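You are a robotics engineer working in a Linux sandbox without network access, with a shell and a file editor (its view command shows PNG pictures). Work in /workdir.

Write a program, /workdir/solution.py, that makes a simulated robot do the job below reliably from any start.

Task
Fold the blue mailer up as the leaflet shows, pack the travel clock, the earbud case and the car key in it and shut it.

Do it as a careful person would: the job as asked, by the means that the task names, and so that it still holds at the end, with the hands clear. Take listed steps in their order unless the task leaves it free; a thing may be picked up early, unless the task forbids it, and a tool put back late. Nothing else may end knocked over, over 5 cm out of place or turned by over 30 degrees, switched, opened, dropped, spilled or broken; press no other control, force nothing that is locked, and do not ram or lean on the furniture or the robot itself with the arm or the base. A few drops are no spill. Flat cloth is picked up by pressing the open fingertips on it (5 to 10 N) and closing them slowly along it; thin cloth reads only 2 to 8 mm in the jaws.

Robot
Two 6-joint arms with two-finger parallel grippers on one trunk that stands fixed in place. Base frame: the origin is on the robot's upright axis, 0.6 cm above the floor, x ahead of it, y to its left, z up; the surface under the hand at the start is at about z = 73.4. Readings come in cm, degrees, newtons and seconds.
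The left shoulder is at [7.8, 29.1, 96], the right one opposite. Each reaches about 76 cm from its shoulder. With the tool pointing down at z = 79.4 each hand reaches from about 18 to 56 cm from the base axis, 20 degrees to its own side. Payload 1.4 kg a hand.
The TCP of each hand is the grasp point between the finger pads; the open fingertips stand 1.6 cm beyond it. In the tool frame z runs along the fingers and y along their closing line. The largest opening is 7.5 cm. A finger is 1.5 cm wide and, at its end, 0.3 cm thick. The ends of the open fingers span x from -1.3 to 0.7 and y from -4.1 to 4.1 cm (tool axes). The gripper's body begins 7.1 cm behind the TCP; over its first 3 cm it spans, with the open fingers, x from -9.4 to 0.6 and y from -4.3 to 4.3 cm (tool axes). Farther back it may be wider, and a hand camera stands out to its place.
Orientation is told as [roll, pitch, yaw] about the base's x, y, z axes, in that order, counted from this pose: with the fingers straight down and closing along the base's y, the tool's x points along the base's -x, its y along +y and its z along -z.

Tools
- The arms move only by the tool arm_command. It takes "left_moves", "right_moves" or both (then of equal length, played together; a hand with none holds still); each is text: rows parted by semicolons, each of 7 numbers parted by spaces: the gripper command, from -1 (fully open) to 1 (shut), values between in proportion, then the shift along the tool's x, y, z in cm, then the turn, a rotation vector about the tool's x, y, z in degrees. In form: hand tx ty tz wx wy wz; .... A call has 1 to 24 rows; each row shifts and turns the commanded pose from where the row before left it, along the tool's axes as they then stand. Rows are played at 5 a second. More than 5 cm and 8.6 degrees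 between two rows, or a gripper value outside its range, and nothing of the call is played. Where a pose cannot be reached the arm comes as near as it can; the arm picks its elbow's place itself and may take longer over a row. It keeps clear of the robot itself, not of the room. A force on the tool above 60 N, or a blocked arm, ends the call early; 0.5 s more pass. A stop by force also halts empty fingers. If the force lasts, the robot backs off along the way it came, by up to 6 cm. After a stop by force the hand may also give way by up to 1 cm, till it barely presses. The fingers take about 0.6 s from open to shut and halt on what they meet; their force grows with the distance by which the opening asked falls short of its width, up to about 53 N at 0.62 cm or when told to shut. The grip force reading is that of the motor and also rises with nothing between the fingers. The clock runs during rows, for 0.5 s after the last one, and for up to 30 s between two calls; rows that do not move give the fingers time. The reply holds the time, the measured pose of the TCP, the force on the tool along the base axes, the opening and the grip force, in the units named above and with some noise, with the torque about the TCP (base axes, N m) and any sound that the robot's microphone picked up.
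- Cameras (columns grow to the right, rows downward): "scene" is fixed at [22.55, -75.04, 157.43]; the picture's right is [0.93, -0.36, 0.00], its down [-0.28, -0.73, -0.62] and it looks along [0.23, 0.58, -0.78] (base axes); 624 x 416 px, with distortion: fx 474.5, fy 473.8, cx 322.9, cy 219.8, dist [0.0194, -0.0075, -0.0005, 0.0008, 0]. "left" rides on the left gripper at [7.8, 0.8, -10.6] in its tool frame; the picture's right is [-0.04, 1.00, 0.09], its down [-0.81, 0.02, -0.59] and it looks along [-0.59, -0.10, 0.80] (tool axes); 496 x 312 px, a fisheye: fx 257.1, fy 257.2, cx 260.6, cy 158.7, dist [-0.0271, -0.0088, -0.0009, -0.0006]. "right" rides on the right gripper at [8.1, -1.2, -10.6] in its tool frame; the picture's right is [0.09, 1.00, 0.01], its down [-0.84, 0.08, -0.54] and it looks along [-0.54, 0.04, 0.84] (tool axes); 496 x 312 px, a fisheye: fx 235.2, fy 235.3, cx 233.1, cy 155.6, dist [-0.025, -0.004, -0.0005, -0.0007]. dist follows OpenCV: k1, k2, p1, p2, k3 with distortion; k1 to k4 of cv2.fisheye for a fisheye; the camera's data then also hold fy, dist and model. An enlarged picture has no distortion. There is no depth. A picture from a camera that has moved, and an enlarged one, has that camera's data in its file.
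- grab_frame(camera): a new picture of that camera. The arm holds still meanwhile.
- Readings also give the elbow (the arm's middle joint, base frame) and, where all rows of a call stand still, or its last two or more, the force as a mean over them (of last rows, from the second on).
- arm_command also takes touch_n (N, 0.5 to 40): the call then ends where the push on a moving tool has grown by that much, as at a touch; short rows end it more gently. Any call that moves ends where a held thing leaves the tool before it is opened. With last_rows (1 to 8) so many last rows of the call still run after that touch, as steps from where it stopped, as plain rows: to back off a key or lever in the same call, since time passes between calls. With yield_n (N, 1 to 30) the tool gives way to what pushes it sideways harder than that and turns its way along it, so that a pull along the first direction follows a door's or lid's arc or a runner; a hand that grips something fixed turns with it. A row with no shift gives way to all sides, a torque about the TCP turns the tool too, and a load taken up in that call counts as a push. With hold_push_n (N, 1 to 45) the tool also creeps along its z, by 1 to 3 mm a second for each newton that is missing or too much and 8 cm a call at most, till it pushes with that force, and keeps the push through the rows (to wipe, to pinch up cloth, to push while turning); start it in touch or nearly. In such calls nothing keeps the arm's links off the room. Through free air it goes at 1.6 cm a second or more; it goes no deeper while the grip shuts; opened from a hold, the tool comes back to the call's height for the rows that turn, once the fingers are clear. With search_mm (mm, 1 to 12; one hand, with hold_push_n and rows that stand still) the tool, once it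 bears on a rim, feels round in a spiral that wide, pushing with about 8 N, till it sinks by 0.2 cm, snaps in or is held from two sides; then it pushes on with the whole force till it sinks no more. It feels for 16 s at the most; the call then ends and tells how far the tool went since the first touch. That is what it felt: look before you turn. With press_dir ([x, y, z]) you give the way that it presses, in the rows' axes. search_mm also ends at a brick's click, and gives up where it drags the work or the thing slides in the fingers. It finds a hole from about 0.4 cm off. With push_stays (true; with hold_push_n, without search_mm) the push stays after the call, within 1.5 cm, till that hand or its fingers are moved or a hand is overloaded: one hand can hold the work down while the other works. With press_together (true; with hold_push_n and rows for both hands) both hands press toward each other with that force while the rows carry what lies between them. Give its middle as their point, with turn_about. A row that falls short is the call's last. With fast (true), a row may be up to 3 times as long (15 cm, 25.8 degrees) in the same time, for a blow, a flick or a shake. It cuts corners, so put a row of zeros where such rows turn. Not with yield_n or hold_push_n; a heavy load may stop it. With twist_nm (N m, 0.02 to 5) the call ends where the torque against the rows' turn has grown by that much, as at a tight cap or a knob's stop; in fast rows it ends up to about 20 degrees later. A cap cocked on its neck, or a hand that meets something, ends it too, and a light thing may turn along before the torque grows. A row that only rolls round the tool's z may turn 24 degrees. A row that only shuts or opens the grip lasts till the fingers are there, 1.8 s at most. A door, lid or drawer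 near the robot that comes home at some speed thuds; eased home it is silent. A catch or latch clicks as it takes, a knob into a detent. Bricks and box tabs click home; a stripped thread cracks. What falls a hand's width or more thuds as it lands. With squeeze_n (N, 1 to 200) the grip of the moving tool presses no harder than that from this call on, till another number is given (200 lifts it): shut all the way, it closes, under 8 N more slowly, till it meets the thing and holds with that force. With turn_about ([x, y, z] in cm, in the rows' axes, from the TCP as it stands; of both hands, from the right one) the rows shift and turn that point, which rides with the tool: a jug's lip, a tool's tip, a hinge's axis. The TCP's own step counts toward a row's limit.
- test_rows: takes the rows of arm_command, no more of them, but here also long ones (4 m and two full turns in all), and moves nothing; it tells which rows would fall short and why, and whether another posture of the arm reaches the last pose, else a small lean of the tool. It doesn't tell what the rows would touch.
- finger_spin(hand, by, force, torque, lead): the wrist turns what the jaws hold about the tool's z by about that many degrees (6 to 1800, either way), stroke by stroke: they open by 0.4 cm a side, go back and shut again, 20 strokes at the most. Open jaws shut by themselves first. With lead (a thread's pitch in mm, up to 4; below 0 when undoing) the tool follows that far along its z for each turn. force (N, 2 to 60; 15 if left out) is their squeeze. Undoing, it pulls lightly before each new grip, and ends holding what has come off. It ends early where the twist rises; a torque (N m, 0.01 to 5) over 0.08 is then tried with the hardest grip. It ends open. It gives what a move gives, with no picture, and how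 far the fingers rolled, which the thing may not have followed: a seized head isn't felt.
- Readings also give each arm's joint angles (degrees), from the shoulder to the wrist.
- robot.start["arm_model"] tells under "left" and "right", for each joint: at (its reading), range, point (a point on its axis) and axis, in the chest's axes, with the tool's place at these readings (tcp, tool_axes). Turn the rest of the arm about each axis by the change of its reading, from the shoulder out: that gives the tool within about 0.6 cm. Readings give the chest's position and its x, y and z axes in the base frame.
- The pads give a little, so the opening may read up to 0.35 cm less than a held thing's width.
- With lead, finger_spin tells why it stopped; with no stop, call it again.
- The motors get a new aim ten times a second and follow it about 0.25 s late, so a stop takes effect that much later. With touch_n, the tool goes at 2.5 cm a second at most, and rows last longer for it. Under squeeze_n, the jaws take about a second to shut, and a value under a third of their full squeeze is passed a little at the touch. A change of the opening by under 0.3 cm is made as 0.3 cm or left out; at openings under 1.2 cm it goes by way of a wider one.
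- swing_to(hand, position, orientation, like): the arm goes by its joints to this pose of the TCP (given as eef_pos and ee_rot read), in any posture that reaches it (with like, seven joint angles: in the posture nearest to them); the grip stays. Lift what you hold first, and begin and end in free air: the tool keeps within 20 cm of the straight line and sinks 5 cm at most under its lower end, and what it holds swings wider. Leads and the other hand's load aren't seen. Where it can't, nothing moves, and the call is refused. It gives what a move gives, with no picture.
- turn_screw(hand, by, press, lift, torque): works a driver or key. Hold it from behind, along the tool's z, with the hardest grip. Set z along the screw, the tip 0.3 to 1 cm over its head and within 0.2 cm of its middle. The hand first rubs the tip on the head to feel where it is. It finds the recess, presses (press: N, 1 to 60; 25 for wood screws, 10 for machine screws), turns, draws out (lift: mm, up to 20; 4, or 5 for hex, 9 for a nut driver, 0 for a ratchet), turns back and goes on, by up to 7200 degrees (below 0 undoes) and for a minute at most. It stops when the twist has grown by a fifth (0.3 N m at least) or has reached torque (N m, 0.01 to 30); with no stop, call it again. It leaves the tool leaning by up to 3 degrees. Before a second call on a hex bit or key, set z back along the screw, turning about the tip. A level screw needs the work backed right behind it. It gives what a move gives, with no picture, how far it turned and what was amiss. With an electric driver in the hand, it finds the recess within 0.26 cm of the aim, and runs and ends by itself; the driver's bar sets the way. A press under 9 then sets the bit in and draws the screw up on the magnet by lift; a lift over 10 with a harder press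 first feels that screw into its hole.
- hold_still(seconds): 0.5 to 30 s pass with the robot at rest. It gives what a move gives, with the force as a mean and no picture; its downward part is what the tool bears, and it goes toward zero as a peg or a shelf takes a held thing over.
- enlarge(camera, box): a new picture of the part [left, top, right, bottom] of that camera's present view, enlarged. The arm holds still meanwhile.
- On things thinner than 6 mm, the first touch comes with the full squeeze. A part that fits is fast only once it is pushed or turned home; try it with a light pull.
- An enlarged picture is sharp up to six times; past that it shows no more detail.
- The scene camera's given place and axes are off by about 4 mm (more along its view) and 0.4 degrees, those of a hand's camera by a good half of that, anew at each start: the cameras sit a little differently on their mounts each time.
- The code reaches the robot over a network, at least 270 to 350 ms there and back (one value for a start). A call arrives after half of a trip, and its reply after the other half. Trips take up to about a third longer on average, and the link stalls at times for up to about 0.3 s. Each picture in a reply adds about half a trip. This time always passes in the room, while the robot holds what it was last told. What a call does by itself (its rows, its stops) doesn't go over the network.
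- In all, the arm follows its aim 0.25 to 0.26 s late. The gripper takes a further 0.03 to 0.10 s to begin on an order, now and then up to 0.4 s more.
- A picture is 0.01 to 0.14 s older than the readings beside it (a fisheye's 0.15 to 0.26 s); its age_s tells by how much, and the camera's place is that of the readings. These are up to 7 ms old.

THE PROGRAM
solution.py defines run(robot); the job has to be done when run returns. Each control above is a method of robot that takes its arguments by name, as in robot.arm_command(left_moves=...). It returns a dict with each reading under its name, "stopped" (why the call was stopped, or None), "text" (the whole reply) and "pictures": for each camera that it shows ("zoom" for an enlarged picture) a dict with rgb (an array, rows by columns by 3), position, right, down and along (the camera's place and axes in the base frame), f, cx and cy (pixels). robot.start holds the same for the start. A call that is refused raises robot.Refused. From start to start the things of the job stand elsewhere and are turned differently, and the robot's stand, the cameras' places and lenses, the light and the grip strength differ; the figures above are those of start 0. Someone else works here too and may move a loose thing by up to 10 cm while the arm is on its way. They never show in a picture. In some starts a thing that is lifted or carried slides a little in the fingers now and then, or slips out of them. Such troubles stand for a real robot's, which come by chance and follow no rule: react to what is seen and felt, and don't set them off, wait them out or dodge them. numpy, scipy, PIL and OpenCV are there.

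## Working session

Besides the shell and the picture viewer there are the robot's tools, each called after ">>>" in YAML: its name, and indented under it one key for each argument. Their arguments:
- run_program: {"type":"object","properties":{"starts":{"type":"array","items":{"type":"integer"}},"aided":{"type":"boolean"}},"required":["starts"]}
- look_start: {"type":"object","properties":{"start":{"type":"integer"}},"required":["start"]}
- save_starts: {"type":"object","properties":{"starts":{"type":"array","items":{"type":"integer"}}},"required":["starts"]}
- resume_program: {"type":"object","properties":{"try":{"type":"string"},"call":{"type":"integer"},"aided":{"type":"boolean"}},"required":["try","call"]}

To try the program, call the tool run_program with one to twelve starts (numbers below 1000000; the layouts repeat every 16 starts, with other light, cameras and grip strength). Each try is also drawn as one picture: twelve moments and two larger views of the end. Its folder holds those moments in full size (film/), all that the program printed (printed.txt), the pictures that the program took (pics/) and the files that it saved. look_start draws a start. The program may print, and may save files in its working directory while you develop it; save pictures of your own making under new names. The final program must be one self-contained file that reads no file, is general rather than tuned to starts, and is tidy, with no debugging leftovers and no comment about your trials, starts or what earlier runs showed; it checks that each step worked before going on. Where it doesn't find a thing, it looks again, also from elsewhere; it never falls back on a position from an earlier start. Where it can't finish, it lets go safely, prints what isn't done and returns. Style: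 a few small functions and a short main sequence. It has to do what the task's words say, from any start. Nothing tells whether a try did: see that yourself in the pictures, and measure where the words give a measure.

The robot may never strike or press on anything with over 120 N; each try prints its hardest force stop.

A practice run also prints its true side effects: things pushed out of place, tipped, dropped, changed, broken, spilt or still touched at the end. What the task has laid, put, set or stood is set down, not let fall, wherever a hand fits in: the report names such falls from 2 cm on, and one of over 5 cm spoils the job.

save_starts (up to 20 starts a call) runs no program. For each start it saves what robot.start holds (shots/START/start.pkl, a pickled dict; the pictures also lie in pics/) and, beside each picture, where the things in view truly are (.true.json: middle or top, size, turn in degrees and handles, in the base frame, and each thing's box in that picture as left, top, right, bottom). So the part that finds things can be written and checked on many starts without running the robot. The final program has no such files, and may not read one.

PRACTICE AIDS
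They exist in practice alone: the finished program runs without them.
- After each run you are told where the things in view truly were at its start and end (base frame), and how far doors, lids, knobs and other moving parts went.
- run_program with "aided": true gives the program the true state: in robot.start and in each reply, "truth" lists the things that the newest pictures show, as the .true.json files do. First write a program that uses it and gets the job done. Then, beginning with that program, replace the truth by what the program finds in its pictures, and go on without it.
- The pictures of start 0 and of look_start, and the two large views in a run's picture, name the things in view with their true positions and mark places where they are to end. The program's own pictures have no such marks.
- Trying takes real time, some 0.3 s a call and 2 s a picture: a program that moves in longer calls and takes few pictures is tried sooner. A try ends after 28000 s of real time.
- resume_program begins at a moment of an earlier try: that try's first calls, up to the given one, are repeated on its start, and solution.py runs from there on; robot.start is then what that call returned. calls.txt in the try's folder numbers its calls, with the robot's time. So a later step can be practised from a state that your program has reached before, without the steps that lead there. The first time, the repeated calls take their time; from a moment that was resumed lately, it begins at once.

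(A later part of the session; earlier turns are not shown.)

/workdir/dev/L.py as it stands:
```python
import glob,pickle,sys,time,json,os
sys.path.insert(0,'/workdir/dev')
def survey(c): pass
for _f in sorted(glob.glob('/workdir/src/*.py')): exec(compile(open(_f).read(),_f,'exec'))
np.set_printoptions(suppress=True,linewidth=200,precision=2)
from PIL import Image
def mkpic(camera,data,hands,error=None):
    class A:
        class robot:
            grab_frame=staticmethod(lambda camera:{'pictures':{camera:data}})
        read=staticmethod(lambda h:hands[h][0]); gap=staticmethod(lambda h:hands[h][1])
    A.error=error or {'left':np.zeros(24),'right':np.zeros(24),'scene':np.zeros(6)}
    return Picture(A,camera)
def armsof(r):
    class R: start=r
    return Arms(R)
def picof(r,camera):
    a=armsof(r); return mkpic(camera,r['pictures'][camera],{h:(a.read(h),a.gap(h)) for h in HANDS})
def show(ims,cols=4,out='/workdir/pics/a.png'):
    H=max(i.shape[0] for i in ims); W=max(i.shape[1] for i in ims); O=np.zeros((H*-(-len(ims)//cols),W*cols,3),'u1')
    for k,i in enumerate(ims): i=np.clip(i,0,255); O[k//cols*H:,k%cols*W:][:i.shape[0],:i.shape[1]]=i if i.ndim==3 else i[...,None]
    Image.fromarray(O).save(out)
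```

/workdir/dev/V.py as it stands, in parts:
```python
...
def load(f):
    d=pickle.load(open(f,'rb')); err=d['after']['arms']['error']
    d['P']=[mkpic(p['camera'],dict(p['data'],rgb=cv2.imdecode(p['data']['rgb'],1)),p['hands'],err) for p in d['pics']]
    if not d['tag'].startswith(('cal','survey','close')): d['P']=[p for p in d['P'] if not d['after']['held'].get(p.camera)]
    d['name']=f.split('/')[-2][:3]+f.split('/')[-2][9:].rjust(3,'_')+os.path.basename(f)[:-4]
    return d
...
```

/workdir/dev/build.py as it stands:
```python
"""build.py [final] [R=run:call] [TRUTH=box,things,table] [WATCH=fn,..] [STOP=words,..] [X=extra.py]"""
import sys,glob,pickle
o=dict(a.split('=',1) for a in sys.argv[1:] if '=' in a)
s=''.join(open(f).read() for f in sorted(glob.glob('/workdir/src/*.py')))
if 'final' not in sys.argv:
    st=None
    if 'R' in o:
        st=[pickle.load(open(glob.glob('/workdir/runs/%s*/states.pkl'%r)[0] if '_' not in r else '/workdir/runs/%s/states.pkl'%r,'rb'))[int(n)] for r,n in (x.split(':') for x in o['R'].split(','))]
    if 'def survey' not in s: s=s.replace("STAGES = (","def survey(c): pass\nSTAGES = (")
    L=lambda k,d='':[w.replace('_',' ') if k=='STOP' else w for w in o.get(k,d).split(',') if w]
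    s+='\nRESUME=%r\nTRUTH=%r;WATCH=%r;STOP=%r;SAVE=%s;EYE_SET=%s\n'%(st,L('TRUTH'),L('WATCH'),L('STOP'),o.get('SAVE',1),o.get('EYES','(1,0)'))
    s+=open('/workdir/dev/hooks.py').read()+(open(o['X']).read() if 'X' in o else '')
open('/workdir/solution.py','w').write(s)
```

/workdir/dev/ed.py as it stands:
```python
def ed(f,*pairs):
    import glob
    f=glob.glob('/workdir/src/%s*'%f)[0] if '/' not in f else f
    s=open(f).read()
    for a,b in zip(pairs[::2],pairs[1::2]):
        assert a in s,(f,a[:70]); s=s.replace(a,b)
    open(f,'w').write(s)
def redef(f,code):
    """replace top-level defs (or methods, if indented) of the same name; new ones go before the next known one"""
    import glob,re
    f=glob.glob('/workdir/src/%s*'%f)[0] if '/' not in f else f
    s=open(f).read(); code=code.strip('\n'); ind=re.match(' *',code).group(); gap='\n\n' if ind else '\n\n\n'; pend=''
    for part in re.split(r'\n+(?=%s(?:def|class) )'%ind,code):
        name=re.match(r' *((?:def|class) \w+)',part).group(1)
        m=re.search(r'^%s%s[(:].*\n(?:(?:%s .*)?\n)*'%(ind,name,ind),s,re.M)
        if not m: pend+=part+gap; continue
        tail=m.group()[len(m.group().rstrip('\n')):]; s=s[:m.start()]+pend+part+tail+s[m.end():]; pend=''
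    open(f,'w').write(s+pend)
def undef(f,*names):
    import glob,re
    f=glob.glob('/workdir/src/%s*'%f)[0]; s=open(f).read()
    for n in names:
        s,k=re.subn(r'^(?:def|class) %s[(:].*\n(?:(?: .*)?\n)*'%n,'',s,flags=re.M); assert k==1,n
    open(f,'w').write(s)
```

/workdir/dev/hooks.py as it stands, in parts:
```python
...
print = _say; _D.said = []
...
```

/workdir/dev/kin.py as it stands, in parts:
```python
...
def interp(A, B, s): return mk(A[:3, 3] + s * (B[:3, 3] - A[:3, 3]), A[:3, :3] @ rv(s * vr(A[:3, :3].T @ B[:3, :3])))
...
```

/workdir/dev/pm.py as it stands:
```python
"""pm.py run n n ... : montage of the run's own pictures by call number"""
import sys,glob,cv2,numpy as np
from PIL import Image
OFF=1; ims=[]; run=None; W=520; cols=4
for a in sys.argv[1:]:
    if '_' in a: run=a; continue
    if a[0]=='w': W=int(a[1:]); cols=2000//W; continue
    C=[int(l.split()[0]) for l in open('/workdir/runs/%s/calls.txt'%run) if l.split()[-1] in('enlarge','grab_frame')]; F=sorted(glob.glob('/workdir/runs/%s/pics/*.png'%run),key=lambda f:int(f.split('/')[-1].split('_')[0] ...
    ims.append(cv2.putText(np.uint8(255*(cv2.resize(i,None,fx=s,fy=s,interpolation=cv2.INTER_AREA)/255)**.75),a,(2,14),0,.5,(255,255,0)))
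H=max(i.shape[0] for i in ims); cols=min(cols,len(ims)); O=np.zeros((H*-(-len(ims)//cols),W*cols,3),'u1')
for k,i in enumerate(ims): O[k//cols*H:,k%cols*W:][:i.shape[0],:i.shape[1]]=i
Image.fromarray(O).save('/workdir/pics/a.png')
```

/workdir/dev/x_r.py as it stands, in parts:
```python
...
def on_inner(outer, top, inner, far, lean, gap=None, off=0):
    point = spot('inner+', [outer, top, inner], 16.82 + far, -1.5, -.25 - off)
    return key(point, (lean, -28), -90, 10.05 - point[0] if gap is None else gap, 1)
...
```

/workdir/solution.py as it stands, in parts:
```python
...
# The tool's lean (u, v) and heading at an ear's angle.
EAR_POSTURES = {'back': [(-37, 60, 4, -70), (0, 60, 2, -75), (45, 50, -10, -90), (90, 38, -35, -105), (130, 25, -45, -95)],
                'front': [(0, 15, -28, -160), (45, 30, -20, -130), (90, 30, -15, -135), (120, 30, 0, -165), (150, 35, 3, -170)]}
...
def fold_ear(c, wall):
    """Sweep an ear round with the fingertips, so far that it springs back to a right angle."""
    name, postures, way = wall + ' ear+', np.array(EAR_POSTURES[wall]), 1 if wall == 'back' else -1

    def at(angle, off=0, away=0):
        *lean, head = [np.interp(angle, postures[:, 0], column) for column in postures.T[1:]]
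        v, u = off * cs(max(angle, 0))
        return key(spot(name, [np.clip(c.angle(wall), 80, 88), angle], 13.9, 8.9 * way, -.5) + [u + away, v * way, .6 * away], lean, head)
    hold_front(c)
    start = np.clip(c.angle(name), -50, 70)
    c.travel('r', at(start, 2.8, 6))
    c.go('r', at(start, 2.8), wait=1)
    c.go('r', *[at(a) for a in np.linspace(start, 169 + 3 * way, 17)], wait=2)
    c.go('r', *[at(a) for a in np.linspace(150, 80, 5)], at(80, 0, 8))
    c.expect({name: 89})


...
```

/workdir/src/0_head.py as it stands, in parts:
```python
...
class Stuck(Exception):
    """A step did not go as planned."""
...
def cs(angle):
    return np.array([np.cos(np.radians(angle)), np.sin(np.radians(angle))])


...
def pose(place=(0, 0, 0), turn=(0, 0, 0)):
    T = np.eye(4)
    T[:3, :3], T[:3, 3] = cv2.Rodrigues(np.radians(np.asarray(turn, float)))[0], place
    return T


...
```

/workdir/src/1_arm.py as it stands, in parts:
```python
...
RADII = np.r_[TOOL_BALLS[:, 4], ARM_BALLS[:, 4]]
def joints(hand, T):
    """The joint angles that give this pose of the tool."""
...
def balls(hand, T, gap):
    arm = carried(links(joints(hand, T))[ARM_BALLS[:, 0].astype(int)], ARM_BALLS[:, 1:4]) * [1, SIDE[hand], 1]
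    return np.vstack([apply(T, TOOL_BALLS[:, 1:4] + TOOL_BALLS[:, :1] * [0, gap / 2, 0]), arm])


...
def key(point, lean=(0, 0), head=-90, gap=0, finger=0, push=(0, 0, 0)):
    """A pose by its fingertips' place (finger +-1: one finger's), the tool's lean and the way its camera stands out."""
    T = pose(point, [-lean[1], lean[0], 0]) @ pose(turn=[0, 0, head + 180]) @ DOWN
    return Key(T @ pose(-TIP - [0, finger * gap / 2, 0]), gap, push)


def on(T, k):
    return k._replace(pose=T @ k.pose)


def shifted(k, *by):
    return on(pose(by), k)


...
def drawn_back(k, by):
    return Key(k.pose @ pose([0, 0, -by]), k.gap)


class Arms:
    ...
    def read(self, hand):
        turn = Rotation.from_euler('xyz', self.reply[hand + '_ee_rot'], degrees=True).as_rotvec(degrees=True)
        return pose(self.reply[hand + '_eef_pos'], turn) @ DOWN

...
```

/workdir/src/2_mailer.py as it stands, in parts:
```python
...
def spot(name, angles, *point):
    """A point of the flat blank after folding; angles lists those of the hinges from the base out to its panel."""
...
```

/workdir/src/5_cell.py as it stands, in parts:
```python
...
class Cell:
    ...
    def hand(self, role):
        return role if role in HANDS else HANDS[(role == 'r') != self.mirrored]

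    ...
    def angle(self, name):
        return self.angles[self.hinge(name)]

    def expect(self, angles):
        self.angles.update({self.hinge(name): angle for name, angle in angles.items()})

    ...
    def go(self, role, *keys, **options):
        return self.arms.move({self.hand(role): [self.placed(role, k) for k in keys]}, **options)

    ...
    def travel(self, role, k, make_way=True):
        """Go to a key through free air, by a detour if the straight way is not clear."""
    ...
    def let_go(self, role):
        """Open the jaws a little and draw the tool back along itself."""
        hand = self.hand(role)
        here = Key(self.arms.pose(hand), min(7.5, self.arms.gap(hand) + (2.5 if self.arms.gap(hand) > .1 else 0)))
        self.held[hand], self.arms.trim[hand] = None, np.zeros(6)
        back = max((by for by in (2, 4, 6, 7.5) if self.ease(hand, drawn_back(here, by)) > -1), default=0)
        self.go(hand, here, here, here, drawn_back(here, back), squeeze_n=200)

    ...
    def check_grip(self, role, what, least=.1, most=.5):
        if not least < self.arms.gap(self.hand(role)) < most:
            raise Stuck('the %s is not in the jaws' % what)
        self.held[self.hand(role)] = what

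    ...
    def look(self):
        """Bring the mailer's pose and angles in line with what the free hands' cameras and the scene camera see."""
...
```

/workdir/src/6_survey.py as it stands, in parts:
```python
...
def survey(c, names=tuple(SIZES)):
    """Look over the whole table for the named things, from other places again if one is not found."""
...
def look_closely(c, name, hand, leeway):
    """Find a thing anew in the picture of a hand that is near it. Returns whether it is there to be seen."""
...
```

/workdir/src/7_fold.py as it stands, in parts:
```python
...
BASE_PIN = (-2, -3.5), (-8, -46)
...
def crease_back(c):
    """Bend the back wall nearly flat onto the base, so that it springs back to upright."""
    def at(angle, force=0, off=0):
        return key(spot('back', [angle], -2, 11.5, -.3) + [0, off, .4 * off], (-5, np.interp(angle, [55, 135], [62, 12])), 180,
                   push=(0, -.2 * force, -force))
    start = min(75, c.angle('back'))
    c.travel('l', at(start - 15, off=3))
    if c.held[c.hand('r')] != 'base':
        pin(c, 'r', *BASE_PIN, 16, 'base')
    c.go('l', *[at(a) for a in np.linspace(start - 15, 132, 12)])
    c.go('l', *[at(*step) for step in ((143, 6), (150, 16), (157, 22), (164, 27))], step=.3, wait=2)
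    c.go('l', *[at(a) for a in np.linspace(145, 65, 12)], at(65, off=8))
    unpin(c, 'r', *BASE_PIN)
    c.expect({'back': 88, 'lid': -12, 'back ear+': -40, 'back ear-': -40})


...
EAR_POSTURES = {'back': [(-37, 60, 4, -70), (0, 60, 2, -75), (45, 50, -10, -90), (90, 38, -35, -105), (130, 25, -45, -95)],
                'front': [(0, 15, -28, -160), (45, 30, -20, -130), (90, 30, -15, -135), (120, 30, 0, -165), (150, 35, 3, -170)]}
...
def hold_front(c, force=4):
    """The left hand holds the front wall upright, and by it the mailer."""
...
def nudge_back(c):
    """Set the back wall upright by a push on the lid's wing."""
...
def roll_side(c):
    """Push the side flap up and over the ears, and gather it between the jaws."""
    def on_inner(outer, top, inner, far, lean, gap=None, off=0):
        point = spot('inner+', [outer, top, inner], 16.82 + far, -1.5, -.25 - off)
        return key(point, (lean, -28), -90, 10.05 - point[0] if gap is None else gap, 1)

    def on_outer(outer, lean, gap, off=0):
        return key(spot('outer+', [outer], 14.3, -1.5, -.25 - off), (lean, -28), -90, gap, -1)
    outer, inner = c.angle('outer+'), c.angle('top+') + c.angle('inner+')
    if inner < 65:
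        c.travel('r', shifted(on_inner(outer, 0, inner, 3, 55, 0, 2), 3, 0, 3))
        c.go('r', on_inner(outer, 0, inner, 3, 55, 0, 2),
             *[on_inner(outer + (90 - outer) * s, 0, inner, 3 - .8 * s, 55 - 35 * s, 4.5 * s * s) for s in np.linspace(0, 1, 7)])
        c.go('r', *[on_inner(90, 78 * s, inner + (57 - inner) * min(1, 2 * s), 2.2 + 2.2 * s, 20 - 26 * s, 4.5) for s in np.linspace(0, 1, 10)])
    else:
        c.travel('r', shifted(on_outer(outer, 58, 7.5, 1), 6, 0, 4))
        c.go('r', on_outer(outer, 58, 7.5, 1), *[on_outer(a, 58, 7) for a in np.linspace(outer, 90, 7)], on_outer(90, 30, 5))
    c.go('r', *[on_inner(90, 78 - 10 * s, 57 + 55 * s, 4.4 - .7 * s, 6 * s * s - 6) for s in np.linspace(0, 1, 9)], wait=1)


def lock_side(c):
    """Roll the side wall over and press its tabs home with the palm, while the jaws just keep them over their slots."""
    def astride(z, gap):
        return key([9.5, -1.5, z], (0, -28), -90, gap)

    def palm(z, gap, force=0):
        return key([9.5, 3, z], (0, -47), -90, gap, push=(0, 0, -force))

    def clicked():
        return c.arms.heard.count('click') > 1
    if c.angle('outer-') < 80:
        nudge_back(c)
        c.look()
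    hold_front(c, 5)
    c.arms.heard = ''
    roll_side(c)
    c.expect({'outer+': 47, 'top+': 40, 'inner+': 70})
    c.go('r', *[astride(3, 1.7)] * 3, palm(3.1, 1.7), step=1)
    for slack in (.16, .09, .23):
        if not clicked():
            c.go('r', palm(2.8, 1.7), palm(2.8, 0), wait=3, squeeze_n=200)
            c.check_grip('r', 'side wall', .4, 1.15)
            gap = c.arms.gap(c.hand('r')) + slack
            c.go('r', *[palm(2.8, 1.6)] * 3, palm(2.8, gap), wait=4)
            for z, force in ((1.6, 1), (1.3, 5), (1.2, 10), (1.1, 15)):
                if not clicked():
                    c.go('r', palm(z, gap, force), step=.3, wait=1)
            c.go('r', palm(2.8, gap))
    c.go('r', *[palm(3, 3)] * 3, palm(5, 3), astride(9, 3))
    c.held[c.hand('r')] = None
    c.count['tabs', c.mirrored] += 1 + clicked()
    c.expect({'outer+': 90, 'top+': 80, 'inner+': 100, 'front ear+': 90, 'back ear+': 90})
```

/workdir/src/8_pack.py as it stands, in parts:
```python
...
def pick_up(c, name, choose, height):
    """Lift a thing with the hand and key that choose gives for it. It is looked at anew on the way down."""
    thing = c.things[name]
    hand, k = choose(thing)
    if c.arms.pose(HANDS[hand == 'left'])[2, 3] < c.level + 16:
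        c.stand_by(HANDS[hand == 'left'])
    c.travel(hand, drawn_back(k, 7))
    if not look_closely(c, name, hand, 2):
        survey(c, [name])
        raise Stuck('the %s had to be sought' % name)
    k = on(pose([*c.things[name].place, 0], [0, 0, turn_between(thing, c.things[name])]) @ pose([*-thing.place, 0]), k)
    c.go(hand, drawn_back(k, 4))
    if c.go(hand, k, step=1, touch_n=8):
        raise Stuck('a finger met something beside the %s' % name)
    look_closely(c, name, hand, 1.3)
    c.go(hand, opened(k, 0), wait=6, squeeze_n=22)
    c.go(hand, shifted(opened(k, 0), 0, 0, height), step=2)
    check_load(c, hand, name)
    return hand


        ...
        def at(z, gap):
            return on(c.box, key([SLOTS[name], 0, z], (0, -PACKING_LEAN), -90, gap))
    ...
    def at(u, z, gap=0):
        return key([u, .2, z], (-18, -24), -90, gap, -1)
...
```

```bash
cd /workdir/dev; python3 - <<'E'
from ed import *
ed('7_',"""    c.go('r', *[on_inner(90, 78 - 10 * s, 57 + 55 * s, 4.4 - .7 * s, 6 * s * s - 6) for s in np.linspace(0, 1, 9)], wait=1)
""","""    c.go('r', on_inner(90, 78, 57, 4.4, -6))
    c.go('r', *[key([u, -.5, z], (lean, -28), -90, 10.05 - u, 1) for u, z, lean in np.linspace((6.1, 1.4, -4), (9, 1.7, 0), 10)], step=.4, wait=1)
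""",'''"""Push the side flap up and over the ears, and gather it between the jaws."""''','''"""Push the side flap up and over the ears, and gather it between the jaws, low down so that its tabs do not jam."""''')
redef('7_','''
def lock_side(c):
    """Roll the side wall over and press its tabs home with the palm, while the jaws just keep them over their slots."""
    def astride(z, gap):
        return key([9.5, -.5, z], (0, -28), -90, gap)

    def palm(z, gap, force=0):
        return key([9.5, 3, z], (0, -47), -90, gap, push=(0, 0, -force))

    def clicked():
        return c.arms.heard.count('click') > 1
    if c.angle('outer-') < 80:
        nudge_back(c)
        c.look()
    hold_front(c, 5)
    hand, c.arms.heard = c.hand('r'), ''
    roll_side(c)
    c.expect({'outer+': 47, 'top+': 40, 'inner+': 70})
    c.go('r', *[astride(1.7, 1.7)] * 3, palm(3.1, 1.7), step=1)
    for slack in (.11, .07, .17):
        if not clicked():
            c.go('r', palm(2.8, 1.7), palm(2.8, 0), wait=3, squeeze_n=200)
            c.check_grip('r', 'side wall', .4, 1.15)
            gap = min(.87, c.arms.gap(hand)) + slack
            c.go('r', *[palm(2.8, 1.6)] * 3, palm(2.8, gap), wait=4)
            for z, force in ((1.6, 1), (1.3, 5), (1.2, 10), (1.1, 15)):
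                if not clicked() and np.linalg.norm(c.arms.reply[hand + '_ft_force']) < 37:
                    c.go('r', palm(z, gap, force), step=.3, wait=1)
            c.go('r', palm(2.8, gap))
    c.go('r', *[palm(3, 3)] * 3, palm(5, 3), astride(9, 3))
    c.held[hand] = None
    c.count['tabs', c.mirrored] += 1 + clicked()
    c.expect({'outer+': 90, 'top+': 80, 'inner+': 100, 'front ear+': 90, 'back ear+': 90})
''')
ed('7_',"palm(5, 3), astride(9, 3))","palm(5, 3), shifted(astride(9, 3), 0, -1, 0))")
E
python3 pm.py w660 084_start2 254 263 084_start9 305; python3 - <<'E'
import glob,numpy as np
from PIL import Image
a=Image.open('/workdir/pics/a.png'); print(a.size)
print(sorted(glob.glob('/workdir/runs/084_start9/film/*')))
E
```

```text
(1980, 438)
['/workdir/runs/084_start9/film/00_0s.png', '/workdir/runs/084_start9/film/01_47s.png', '/workdir/runs/084_start9/film/02_96s.png', '/workdir/runs/084_start9/film/03_150s.png', '/workdir/runs/084_start9/film/04_236s.png', '/workdir/runs/084_start9/film/05_368s.png', '/workdir/runs/084_start9/film/06_580s.png', '/workdir/runs/084_start9/film/07_760s.png', '/workdir/runs/084_start9/film/08_936s.png', '/workdir/runs/084_start9/film/09_1094s.png', '/workdir/runs/084_start9/film/10_1340s.png', '/workdir/runs/084_start9/film/11_1582s.png']
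```

View /workdir/pics/a.png

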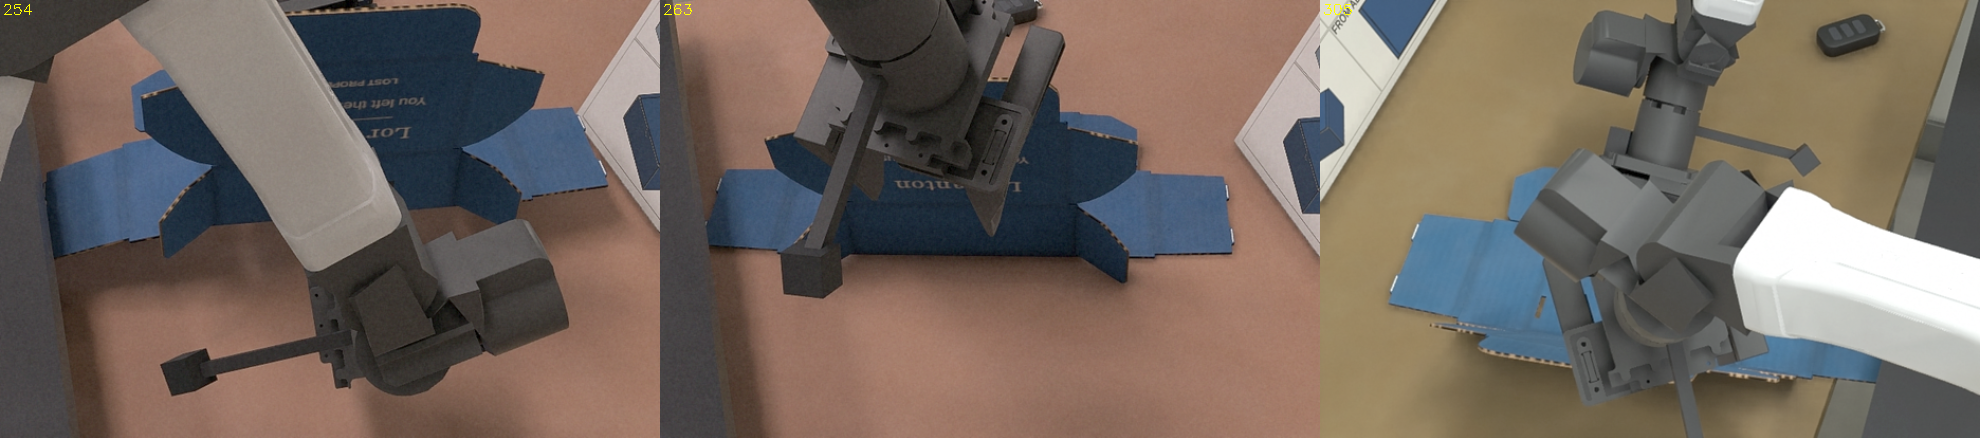

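```bash
cd /workdir/dev; python3 - <<'E'
from ed import *
redef('7_','''
def unpin(c, role, point, lean, height=8, back=0):
    c.go(role, *[key([point[0], point[1] - back * z, z], lean, 180) for z in (0, .2, .8, height)])
    c.held[c.hand(role)] = None
''')
ed('7_',"""    c.go('l', *[at(a) for a in np.linspace(145, 65, 12)], at(65, off=8))
    unpin(c, 'r', *BASE_PIN)
""","""    unpin(c, 'r', *BASE_PIN, 1.6, 1)
    c.go('l', *[at(a) for a in np.linspace(145, 65, 12)], at(65, off=8))
    c.let_go('r')
""")
ed('8_',"""    if not look_closely(c, name, hand, 2):
        survey(c, [name])
        raise Stuck('the %s had to be sought' % name)
""","""    if not look_closely(c, name, hand, 2):
        survey(c, [name])
        if np.linalg.norm(c.things[name].place - thing.place) > 2:
            raise Stuck('the %s has moved' % name)
        c.travel(hand, drawn_back(k, 7))
""")
E
python3 - <<'E'
import glob
exec(''.join(open(f).read() for f in sorted(glob.glob('/workdir/src/*.py'))))
np.set_printoptions(precision=1,suppress=True)
box=pose([40.2,-.3,74],[0,0,-90]); P=np.array(EAR_POSTURES['back'])
for angle,off,away in ((-40,2.8,6),(-40,2.8,0),(-40,0,0),(0,0,0)):
    *lean, head = [np.interp(angle, P[:, 0], column) for column in P.T[1:]]
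    v,u=off*cs(max(angle,0))
    k=on(box,key(spot('back ear+',[84,angle],13.9,8.9,-.5)+[u+away,v,.6*away],lean,head))
    print(joints('right',k.pose), balls('right',k.pose,0)[-7:-3].tolist().__repr__()[:0], balls('right',k.pose,0)[-7:-3].ravel())
E
grep -h "leant" ../runs/07[4-7]*/log.txt ../runs/084*/log.txt | cut -c1-150; grep -m3 "survey\|cal" ../runs/084_start4/log.txt; python3 pm.py w660 084_start4 347 348
```

```text
[ -4.2  81.7  27.2  84.7  30.8 -32. ]  [ 57.4 -33.8  90.3  63.9 -34.3  88.7  59.1 -33.9  97.5  53.9 -33.5  99.3]
[  2.5  77.   44.8  60.5  29.9 -18.9]  [ 57.4 -27.8  86.7  64.1 -27.5  86.4  57.7 -27.8  94.1  53.  -28.   97. ]
[  2.6  68.2  63.1  50.8  29.9 -18.6]  [ 54.6 -27.8  86.7  61.3 -27.5  86.5  54.8 -27.8  94.1  50.7 -28.   97.7]
[  0.8  61.   78.1  42.9  30.  -15.4]  [ 51.4 -29.4  86.8  58.2 -29.3  86.6  51.7 -29.4  94.2  48.1 -29.4  98.4]
   !! #438  ['the left forearm leant on something, up to 9 N']
   !! #357  ['the left forearm leant on something, up to 10 N']
   !! #351  ['the left forearm leant on something, up to 5 N']
cal [-0.03  0.03 -0.27  0.52] [-0.7  0.2 -0.1  2.4  0.1 -1.9] [ 0.1  0.1 -0.4  0.7 -0.5  0.3] #97
survey #138 0.0 case(42 25)  key(32 31) lock(39 -33)
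```

```bash
cd /workdir; grep -l "leant" runs/*/log.txt; grep -B1 -A1 "leant" runs/07[4-7]*/log.txt | cut -c1-120; python3 - <<'E'
import pickle,zlib,glob,numpy as np,collections
for d in sorted(glob.glob('runs/084*'),key=lambda d:int(d.split('start')[1])):
    S=pickle.load(open(d+'/states.pkl','rb')); c,e=pickle.loads(zlib.decompress(S[max(S)]))
    print(d[9:], round(float(c['ahead']),1), 'table x',c['table'][:,0].min(),c['table'][:,0].max(), [(n,t.get('centre'),t.get('size'),t.get('yaw'),t.get('tilt')) for n,t in e['truth'].items() if not n.startswith(('blue','car','ear','trav'))])
E
```

```text
runs/075_start4/log.txt
runs/077_start4/log.txt
runs/084_start4/log.txt
runs/075_start4/log.txt-fold back ear~   #435 (41.0 0.2 -90) F=87
runs/075_start4/log.txt:   !! #438  ['the left forearm leant on something, up to 9 N']
runs/075_start4/log.txt-fold back ear~   #447 (40.9 0.2 -90) be-=80
--
runs/077_start4/log.txt-fold back ear~   #354 (40.6 -0.4 -89) B=86 F=88
runs/077_start4/log.txt:   !! #357  ['the left forearm leant on something, up to 10 N']
runs/077_start4/log.txt-fold back ear~   #366 (40.3 -0.4 -89) B=82 be-=90
start0 0.0 table x 25.0 80.0 []
start1 0.0 table x 22.0 80.0 []
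start2 0.0 table x 16.0 80.0 [('leaflet', [75.6, -10.4, 87.7], [42.0, 19.3, 26.5], -87.0, 0)]
start4 0.0 table x 16.0 80.0 [('leaflet', [75.6, 7.8, 87.9], [42.0, 19.3, 26.5], -75.0, 0)]
start5 0.0 table x 18.0 80.0 [('leaflet', [84.1, 1.6, 88.0], [42.0, 19.3, 26.5], -89.0, 0)]
start6 0.0 table x 16.0 80.0 [('leaflet', [76.6, -5.4, 87.5], [42.0, 19.3, 26.5], -90.0, 0)]
start7 0.0 table x 25.0 80.0 []
start9 0.0 table x 18.0 80.0 [('leaflet', [82.0, -18.8, 87.6], [42.0, 19.3, 26.5], -91.0, 0)]
start10 0.0 table x 16.0 80.0 [('leaflet', [74.4, -3.0, 86.9], [42.0, 19.3, 26.5], -92.0, 0)]
start11 0.7 table x 25.0 80.0 []
start12 0.0 table x 17.0 80.0 [('leaflet', [77.3, -12.2, 86.9], [42.0, 19.3, 26.5], -81.0, 0)]
start13 0.0 table x 21.0 80.0 []
```

View /workdir/runs/084_start4/film/00_0s.png

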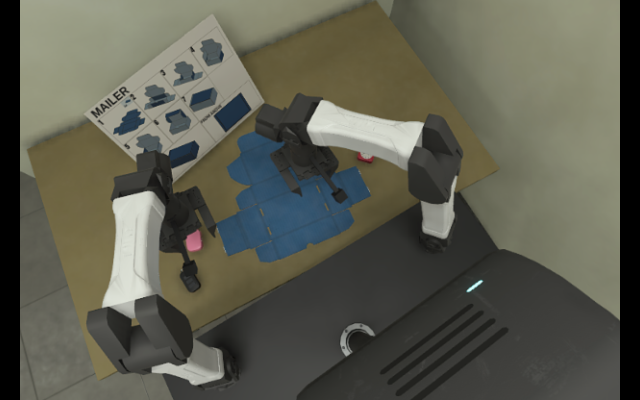

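```bash
cd /workdir/dev; cat dry2.py
```

```text
"""kinematic dry run of the whole sequence: perfect arms, looks believe the expectations"""
from L import *
import util as U, traceback
def dry(i,stages=slice(2,None),err=None,verbose=False,jit=0):
    s=U.start(i); T=U.truth(i); worst={}
    class R:
        start=s
        def arm_command(_,**k):
            r=dict(c.arms.reply,text='',stopped=None,heard='click, click'); rows={h:[np.array(x.split(),float) for x in k[h+'_moves'].split(';')] for h in HANDS if h+'_moves' in k}
            f=[f.name for f in traceback.extract_stack() if f.filename.endswith(('7_fold.py','8_pack.py'))] or ['look']; tag=f[0]+('/t' if any(f.name=='travel' for f in traceback.extract_stack()) else '')
            for j in range(len(list(rows.values())[0])):
                for h in rows:
                    v=rows[h][j]; assert np.linalg.norm(v[1:4])<5 and np.linalg.norm(v[4:])<8.6; P[h]=P[h]@pose(v[1:4],v[4:]); G[h]=3.75*(1-v[0])
                B=[balls(h,P[h],G[h]) for h in HANDS]; w=np.array([min(margin(h,P[h]) for h in rows),min(map(room_to_chest,B)),room_between(*B)]); worst[tag]=np.minimum(worst.get(tag,99),w); N[1]+=1
            for h in HANDS: r[h+'_eef_pos']=P[h][:3,3]; r[h+'_ee_rot']=Rotation.from_matrix((P[h]@DOWN)[:3,:3]).as_euler('xyz',degrees=True); r[h+'_finger_gap']=G[h]
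            N[0]+=1; return r
    c=Cell(R()); P={h:c.arms.read(h) for h in HANDS}; G=dict.fromkeys(HANDS,7.5); N=[0,0]; rng=np.random.default_rng(i)
    if err:
        for h in HANDS: c.arms.error[h][:6]=rng.normal(0,err,6)*[.5,.7,.7,1.3,1,1]
    c.box=U.boxpose(T); c.level=c.box[2,3]; c.things={n:Thing(n,np.array(T[n]['centre'][:2]),T[n]['yaw']+90,SIZES[n][0]) for n in SIZES}
    e=33 if i%16 in(7,11) else 22; c.table=np.array([[e,-60],[80,-60],[80,50],[e,50.]]); c.ahead=max(0,e-30); log=[]
    def look(*a,**k):
        for h in sorted(HANDS,key=lambda h:-c.arms.pose(h)[2,3]):
            if not c.held[h]: c.stand_by(h)
        if jit and not any(c.held.values()): c.box=c.box@pose([*rng.normal(0,jit*.3,2),0],[0,0,rng.normal(0,jit)])
        log.append((*c.box[:2,3].round(),round(yaw_of(c.box))))
    c.look=look
    def cg(role,what,*a): c.held[c.hand(role)]=what
    c.check_grip=cg; import L; L.look_closely=lambda *a:True; t=time.time(); cnt={}
    for n in('shove','put_aside','face_robot'):
        def f(c,*a,n=n,g=ORIG.setdefault(n,getattr(L,n))): cnt[n]=cnt.get(n,0)+1; return g(c,*a)
        setattr(L,n,f)
    try:
        for w,f in STAGES[stages]: f(c)
    except Stuck as e: print('STUCK',w,e)
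    print(i,'calls,rows',N,'%.0fs'%(time.time()-t),cnt,{k:v.round(1).tolist() for k,v in worst.items() if v[0]<3.5 or v[1]<1.5 or v[2]<1.5})
    if verbose: print(np.array(log).tolist())
ORIG={}
if __name__=='__main__':
    for i in sys.argv[1:]: dry(int(i))
```

```bash
cd /workdir/dev; python3 - <<'E'
from ed import *
ed('./dry2.py',"worst[tag]=np.minimum(worst.get(tag,99),w); N[1]+=1","worst[tag]=np.minimum(worst.get(tag,99),w); N[1]+=1\n                for b in B:\n                    x=b[:,0]-.73*(b[:,2]-c.level)+1.24*RADII-99*(abs(b[:,1])>38); far[tag]=max(far.get(tag,(0,)),(round(float(x.max()),1),int(b[x.argmax(),1])))",
"worst={}","worst={}; far={}","    if verbose:","    print('   far',{k:v for k,v in far.items() if v[0]>56})\n    if verbose:")
E
export OMP_NUM_THREADS=1; python3 dry2.py 4 & python3 dry2.py 7; wait
```

```text
4 calls,rows [410, 3295] 8s {'put_aside': 3, 'shove': 4, 'face_robot': 1} {'shove/t': [3.2, 6.6, 30.4], 'raise_back': [3.2, 3.9, 3.9]}
   far {'shove': (56.2, -7), 'fold_ear/t': (57.1, 33), 'fold_ear': (58.9, 27), 'shut': (56.1, -8)}
7 calls,rows [406, 3239] 9s {'put_aside': 2, 'shove': 5, 'face_robot': 1} {'raise_back': [3.2, 6.9, 4.5], 'fold_ear/t': [3.1, 6.5, 16.9]}
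   far {'look/t': (58.1, 22), 'shove/t': (58.5, 14), 'shove': (62.0, 14), 'fold_ear/t': (58.3, 34), 'fold_ear': (61.1, 27), 'shut': (59.1, 8), 'shut/t': (58.1, 22)}
```

```bash
cd /workdir/dev; python3 - <<'E'
from ed import *
ed('7_',"(-37, 60, 4, -70), (0, 60, 2, -75)","(-37, 60, -3, -70), (0, 60, 1, -75)","at(start, 2.8, 6)","at(start, 2.5, 6)","at(start, 2.8), wait","at(start, 2.5), wait")
E
export OMP_NUM_THREADS=1; python3 dry2.py 4 8 & python3 dry2.py 7 10; wait; cat sm.py; python3 build.py WATCH=unpin,crease_back,shut && python3 -c "import ast;ast.parse(open('/workdir/solution.py').read())" && echo ok
```

```text
4 calls,rows [410, 3294] 8s {'put_aside': 3, 'shove': 4, 'face_robot': 1} {'shove/t': [3.2, 6.6, 30.4], 'raise_back': [3.2, 3.9, 3.9]}
   far {'shove': (56.2, -7), 'shut': (56.1, -8)}
8 calls,rows [393, 3130] 9s {'put_aside': 2, 'shove': 3, 'face_robot': 1} {'shove': [3.1, 3.8, 21.1], 'raise_back': [3.1, 3.9, 3.7]}
   far {'shove': (57.5, 16), 'shut': (56.1, -8)}
7 calls,rows [406, 3236] 10s {'put_aside': 2, 'shove': 5, 'face_robot': 1} {'raise_back': [3.2, 6.9, 4.5]}
   far {'look/t': (58.1, 22), 'shove/t': (58.5, 14), 'shove': (62.0, 14), 'fold_ear/t': (56.8, 34), 'fold_ear': (58.6, 20), 'shut': (59.1, 8), 'shut/t': (58.1, 22)}
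10 calls,rows [385, 3055] 9s {'put_aside': 2, 'shove': 2, 'face_robot': 1} {'shove/t': [3.2, 7.0, 30.4], 'raise_back': [3.1, 3.9, 3.7]}
   far {'shut': (56.1, -8)}
"""summary of tries: sm.py run"""
import sys,glob,re,collections
NOM={'raise back wall':2,'fold back ear':2,'fold back ear~':3}
for f in sorted(f for r in sys.argv[1].split(',') for f in glob.glob('/workdir/runs/%s*/log.txt'%r)):
    L=open(f).read().splitlines(); D=open(f.replace('log.txt','detail.txt')).read() if len(L)>2 else ''
    n=collections.Counter(re.findall(r'STEP (.*)',D))
    print('==',f.split('/')[-2],{k:v for k,v in n.items() if v>1},L[-1][:70])
    seen=set()
    for l in L[:-1]:
        if l.startswith(('To ','   ERR')) or 'tilt' in l or '!!' in l and "['heard: click, click']" not in l[:40] or l.startswith('survey') and seen and 's' in seen: print('  ',l[:190])
        elif 'ERR' in l:
            e=[x.strip() for x in l.split('ERR')[1:]]; e=[x for x in e if x[0]=='[' or x.split('=')[0] not in seen and abs(eval(re.sub(r'.*=(.*)\((.*?)\).*',r'\1-(\2)',x)))>10]; seen|={x.split('=')[0] for x in e}
            e=[x[:20] for x in e if x[0]!='[' or (lambda v:max(abs(v[0]),abs(v[1]),abs(v[2])/4)>.45)([float(t) for t in x[1:x.index(']')].split()])]
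            if e: print('  ',l.split('(')[0],'ERR',*e)
        if l.startswith('survey'): seen.add('s')
ok
```

>>> run_program:
  starts: [19,24,30,31,18,20,22,26,21,28,16,23]
  aided: true

```text
start 19: the program ran to its end; ended at 1481 s after 792 calls; force stops 0; side effects: none; picture: runs/093_start19/film.png
truly, at the start (base frame, cm): blue mailer middle [35.9, 3.2, 74.3], turned -28.0 degrees; travel clock middle [57.9, 32.2, 75.0], turned 135.0 degrees; blue mailer inside top [36.1, 3.6, 74.5], turned -28.0 degrees; earbud case middle [42.0, -22.6, 75.2], turned 22.0 degrees; car key middle [37.5, 34.1, 75.0], turned -110.0 degrees; blue mailer front wall middle [31.7, -4.7, 74.3], turned to 0.0 degrees (shut 90.0, open 0.0); blue mailer left front ear middle [21.0, 1.1, 74.3], turned to -0.0 degrees (shut 90.0, open 0.0); blue mailer left lid wing middle [34.8, 24.3, 74.3], turned to 0.0 degrees (shut 90.0, open 0.0); blue mailer left back ear middle [29.5, 16.8, 74.3], turned to 0.0 degrees (shut 90.0, open 0.0); blue mailer right front ear middle [42.4, -10.4, 74.3], turned to -0.0 degrees (shut 90.0, open 0.0); blue mailer left outer wall middle [24.5, 9.4, 74.3], turned to -0.0 degrees (shut 90.0, open 0.0); blue mailer lid middle [44.5, 19.0, 74.3], turned to -0.0 degrees (shut 90.0, open 0.0); blue mailer left wall top middle [21.4, 11.0, 74.3], turned to -0.0 degrees (shut 90.0, open 0.0); blue mailer back wall middle [40.2, 11.2, 74.3], turned to -0.0 degrees (shut 90.0, open 0.0); blue mailer left inner wall middle [18.4, 12.7, 74.3], turned to -0.0 degrees (shut 90.0, open 0.0); blue mailer tuck flap middle [48.5, 26.5, 74.3], turned to -0.0 degrees (shut 90.0, open 0.0)
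truly, at the end (base frame, cm): blue mailer middle [36.0, -4.6, 74.3], turned -84.0 degrees; blue mailer right wall top middle [37.0, -14.1, 80.7], turned to 81.5 degrees (shut 90.0, open 0.0); blue mailer right front ear middle [33.7, -14.4, 77.4], turned to 89.5 degrees (shut 90.0, open 0.0); blue mailer right lid wing middle [37.0, -13.1, 78.1], turned to 92.8 degrees (shut 90.0, open 0.0); blue mailer right outer wall middle [37.1, -14.4, 77.5], turned to 89.6 degrees (shut 90.0, open 0.0); blue mailer right inner wall middle [37.0, -13.7, 77.6], turned to 97.8 degrees (shut 90.0, open 0.0); blue mailer left wall top middle [35.0, 4.9, 80.7], turned to 80.7 degrees (shut 90.0, open 0.0); blue mailer lid middle [36.1, -4.6, 80.4], turned to 91.1 degrees (shut 90.0, open 0.0); blue mailer front wall middle [30.1, -5.2, 77.5], turned to 89.2 degrees (shut 90.0, open 0.0); blue mailer tuck flap middle [30.4, -5.2, 77.4], turned to 88.5 degrees (shut 90.0, open 0.0); blue mailer left outer wall middle [35.0, 5.2, 77.5], turned to 89.6 degrees (shut 90.0, open 0.0); blue mailer left inner wall middle [35.1, 4.5, 77.6], turned to 98.6 degrees (shut 90.0, open 0.0); blue mailer left lid wing middle [35.2, 4.0, 78.1], turned to 91.9 degrees (shut 90.0, open 0.0)
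truly, parts that move: blue mailer front wall turns from 90 (shut) to 0 (open) degrees: 0 at the start, 0 to 91.2 on the way, 89.2 at the end; blue mailer left front ear turns from 90 (shut) to 0 (open) degrees: -0 at the start, -0 to 166.3 on the way, 89.5 at the end; blue mailer left lid wing turns from 90 (shut) to 0 (open) degrees: 0 at the start, 0 to 172 on the way, 91.9 at the end; blue mailer left back ear turns from 90 (shut) to 0 (open) degrees: 0 at the start, -78.9 to 164.3 on the way, 89.5 at the end; blue mailer right front ear turns from 90 (shut) to 0 (open) degrees: -0 at the start, -0 to 166 on the way, 89.5 at the end; blue mailer left outer wall turns from 90 (shut) to 0 (open) degrees: -0 at the start, -0 to 90.4 on the way, 89.6 at the end; blue mailer lid turns from 90 (shut) to 0 (open) degrees: -0 at the start, -35.3 to 91.1 on the way, 91.1 at the end; blue mailer left wall top turns from 90 (shut) to 0 (open) degrees: -0 at the start, -1.5 to 99.1 on the way, 80.7 at the end
The mailer is folded, packed and shut.

start 24: the program ran to its end; ended at 1381 s after 744 calls; force stops 0; side effects: none; picture: runs/093_start24/film.png
truly, at the start (base frame, cm): blue mailer middle [40.1, 9.6, 73.5], turned -112.0 degrees; travel clock middle [52.6, 41.3, 74.2], turned -87.0 degrees; blue mailer inside top [40.5, 9.4, 73.7], turned -112.0 degrees; earbud case middle [25.8, 42.6, 74.5], turned -94.0 degrees; car key middle [44.0, -30.2, 74.2], turned -148.0 degrees; blue mailer right front ear middle [27.3, 1.7, 73.5], turned to -0.0 degrees (shut 90.0, open 0.0); blue mailer right outer wall middle [35.2, -2.5, 73.5], turned to -0.0 degrees (shut 90.0, open 0.0); blue mailer right wall top middle [33.9, -5.7, 73.5],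 turned to 0.0 degrees (shut 90.0, open 0.0); blue mailer right inner wall middle [32.6, -8.9, 73.5], turned to 0.0 degrees (shut 90.0, open 0.0); blue mailer front wall middle [31.8, 13.0, 73.5], turned to 0.0 degrees (shut 90.0, open 0.0); blue mailer left front ear middle [36.5, 24.2, 73.5], turned to -0.0 degrees (shut 90.0, open 0.0); blue mailer right back ear middle [43.8, -5.0, 73.5], turned to 0.0 degrees (shut 90.0, open 0.0); blue mailer left outer wall middle [45.1, 21.6, 73.5], turned to -0.0 degrees (shut 90.0, open 0.0); blue mailer back wall middle [48.5, 6.1, 73.5], turned to -0.0 degrees (shut 90.0, open 0.0); blue mailer left wall top middle [46.4, 24.8, 73.5], turned to 0.0 degrees (shut 90.0, open 0.0); blue mailer left inner wall middle [47.7, 28.0, 73.5], turned to 0.0 degrees (shut 90.0, open 0.0)
truly, at the end (base frame, cm): blue mailer middle [38.1, -0.3, 73.5], turned -92.0 degrees; earbud case middle [39.3, 4.6, 74.8], turned -93.0 degrees; blue mailer right wall top middle [37.8, -9.8, 79.9], turned to 83.4 degrees (shut 90.0, open 0.0); blue mailer left wall top middle [38.4, 9.2, 79.9], turned to 82.4 degrees (shut 90.0, open 0.0); blue mailer right lid wing middle [37.5, -8.9, 78.1], turned to 92.5 degrees (shut 90.0, open 0.0); blue mailer right outer wall middle [37.8, -10.2, 76.7], turned to 89.6 degrees (shut 90.0, open 0.0); blue mailer right inner wall middle [37.8, -9.5, 76.8], turned to 95.9 degrees (shut 90.0, open 0.0); blue mailer left front ear middle [35.1, 9.3, 76.6], turned to 89.5 degrees (shut 90.0, open 0.0); blue mailer left lid wing middle [38.1, 8.3, 78.1], turned to 92.4 degrees (shut 90.0, open 0.0); blue mailer left outer wall middle [38.4, 9.5, 76.7], turned to 89.6 degrees (shut 90.0, open 0.0); blue mailer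 left inner wall middle [38.4, 8.8, 76.8], turned to 96.9 degrees (shut 90.0, open 0.0); blue mailer lid middle [38.1, -0.3, 80.4], turned to 82.6 degrees (shut 90.0, open 0.0); blue mailer tuck flap middle [32.4, -0.1, 78.2], turned to 96.1 degrees (shut 90.0, open 0.0); blue mailer front wall middle [32.1, -0.1, 76.6], turned to 88.9 degrees (shut 90.0, open 0.0); blue mailer back wall middle [43.9, -0.5, 76.7], turned to 91.2 degrees (shut 90.0, open 0.0)
truly, parts that move: blue mailer right front ear turns from 90 (shut) to 0 (open) degrees: -0 at the start, -0 to 166.2 on the way, 89.5 at the end; blue mailer right outer wall turns from 90 (shut) to 0 (open) degrees: -0 at the start, -0 to 90.2 on the way, 89.6 at the end; blue mailer right wall top turns from 90 (shut) to 0 (open) degrees: 0 at the start, -2.3 to 88.5 on the way, 83.4 at the end; blue mailer right inner wall turns from 90 (shut) to 0 (open) degrees: 0 at the start, 0 to 109.6 on the way, 95.9 at the end; blue mailer front wall turns from 90 (shut) to 0 (open) degrees: 0 at the start, 0 to 90.8 on the way, 88.9 at the end; blue mailer left front ear turns from 90 (shut) to 0 (open) degrees: -0 at the start, -0 to 165.6 on the way, 89.5 at the end; blue mailer right back ear turns from 90 (shut) to 0 (open) degrees: 0 at the start, -78.9 to 164.6 on the way, 89.5 at the end; blue mailer left outer wall turns from 90 (shut) to 0 (open) degrees: -0 at the start, -0 to 90.4 on the way, 89.6 at the end
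The mailer is folded, packed and shut.

start 30: the program ran to its end; ended at 1368 s after 729 calls; force stops 0; side effects: none; picture: runs/093_start30/film.png
truly, at the start (base frame, cm): blue mailer middle [45.1, -18.6, 73.7], turned 5.0 degrees; travel clock middle [40.4, 19.6, 74.4], turned 134.0 degrees; blue mailer inside top [45.0, -18.2, 73.8], turned 5.0 degrees; earbud case middle [31.4, 6.6, 74.5], turned 115.0 degrees; car key middle [58.4, -41.1, 74.4], turned -160.0 degrees; blue mailer left lid wing middle [32.6, -1.5, 73.7], turned to 0.0 degrees (shut 90.0, open 0.0); blue mailer left outer wall middle [32.1, -19.6, 73.7], turned to -0.0 degrees (shut 90.0, open 0.0); blue mailer left wall top middle [28.6, -19.9, 73.7], turned to -0.0 degrees (shut 90.0, open 0.0); blue mailer left front ear middle [33.7, -28.4, 73.7], turned to -0.0 degrees (shut 90.0, open 0.0); blue mailer tuck flap middle [42.9, 7.8, 73.7], turned to -0.0 degrees (shut 90.0, open 0.0); blue mailer left back ear middle [32.2, -10.7, 73.7], turned to 0.0 degrees (shut 90.0, open 0.0); blue mailer left inner wall middle [25.2, -20.2, 73.7], turned to -0.0 degrees (shut 90.0, open 0.0); blue mailer lid middle [43.6, -0.7, 73.7], turned to -0.0 degrees (shut 90.0, open 0.0); blue mailer front wall middle [45.8, -27.5, 73.7], turned to 0.0 degrees (shut 90.0, open 0.0); blue mailer back wall middle [44.3, -9.5, 73.7], turned to -0.0 degrees (shut 90.0, open 0.0); blue mailer right lid wing middle [54.6, 0.3, 73.7], turned to 0.0 degrees (shut 90.0, open 0.0)
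truly, at the end (base frame, cm): blue mailer middle [41.1, 0.2, 73.7], turned -89.0 degrees; blue mailer right wall top middle [41.3, -9.3, 80.1], turned to 82.0 degrees (shut 90.0, open 0.0); blue mailer left wall top middle [40.9, 9.8, 80.1], turned to 80.7 degrees (shut 90.0, open 0.0); blue mailer right outer wall middle [41.3, -9.6, 76.9], turned to 89.6 degrees (shut 90.0, open 0.0); blue mailer right lid wing middle [41.3, -8.3, 77.4], turned to 92.8 degrees (shut 90.0, open 0.0); blue mailer right inner wall middle [41.3, -8.9, 77.0], turned to 97.2 degrees (shut 90.0, open 0.0); blue mailer left outer wall middle [40.9, 10.1, 76.9], turned to 89.6 degrees (shut 90.0, open 0.0); blue mailer left inner wall middle [40.9, 9.4, 77.0], turned to 98.5 degrees (shut 90.0, open 0.0); blue mailer lid middle [41.1, 0.2, 79.8], turned to 91.1 degrees (shut 90.0, open 0.0); blue mailer front wall middle [35.2, 0.1, 76.8], turned to 89.2 degrees (shut 90.0, open 0.0); blue mailer tuck flap middle [35.5, 0.1, 76.7], turned to 88.5 degrees (shut 90.0, open 0.0); blue mailer back wall middle [46.9, 0.4, 76.9], turned to 91.2 degrees (shut 90.0, open 0.0)
truly, parts that move: blue mailer left lid wing turns from 90 (shut) to 0 (open) degrees: 0 at the start, 0 to 172 on the way, 92.4 at the end; blue mailer left outer wall turns from 90 (shut) to 0 (open) degrees: -0 at the start, -0 to 90.4 on the way, 89.6 at the end; blue mailer left wall top turns from 90 (shut) to 0 (open) degrees: -0 at the start, -0.5 to 99 on the way, 80.7 at the end; blue mailer left front ear turns from 90 (shut) to 0 (open) degrees: -0 at the start, -0 to 164.6 on the way, 89.5 at the end; blue mailer tuck flap turns from 90 (shut) to 0 (open) degrees: -0 at the start, -42.3 to 118.2 on the way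, 88.5 at the end; blue mailer left back ear turns from 90 (shut) to 0 (open) degrees: 0 at the start, -78.9 to 164.3 on the way, 89.5 at the end; blue mailer left inner wall turns from 90 (shut) to 0 (open) degrees: -0 at the start, -0 to 108.2 on the way, 98.5 at the end; blue mailer lid turns from 90 (shut) to 0 (open) degrees: -0 at the start, -31.3 to 91.1 on the way, 91.1 at the end
The mailer is folded, packed and shut.

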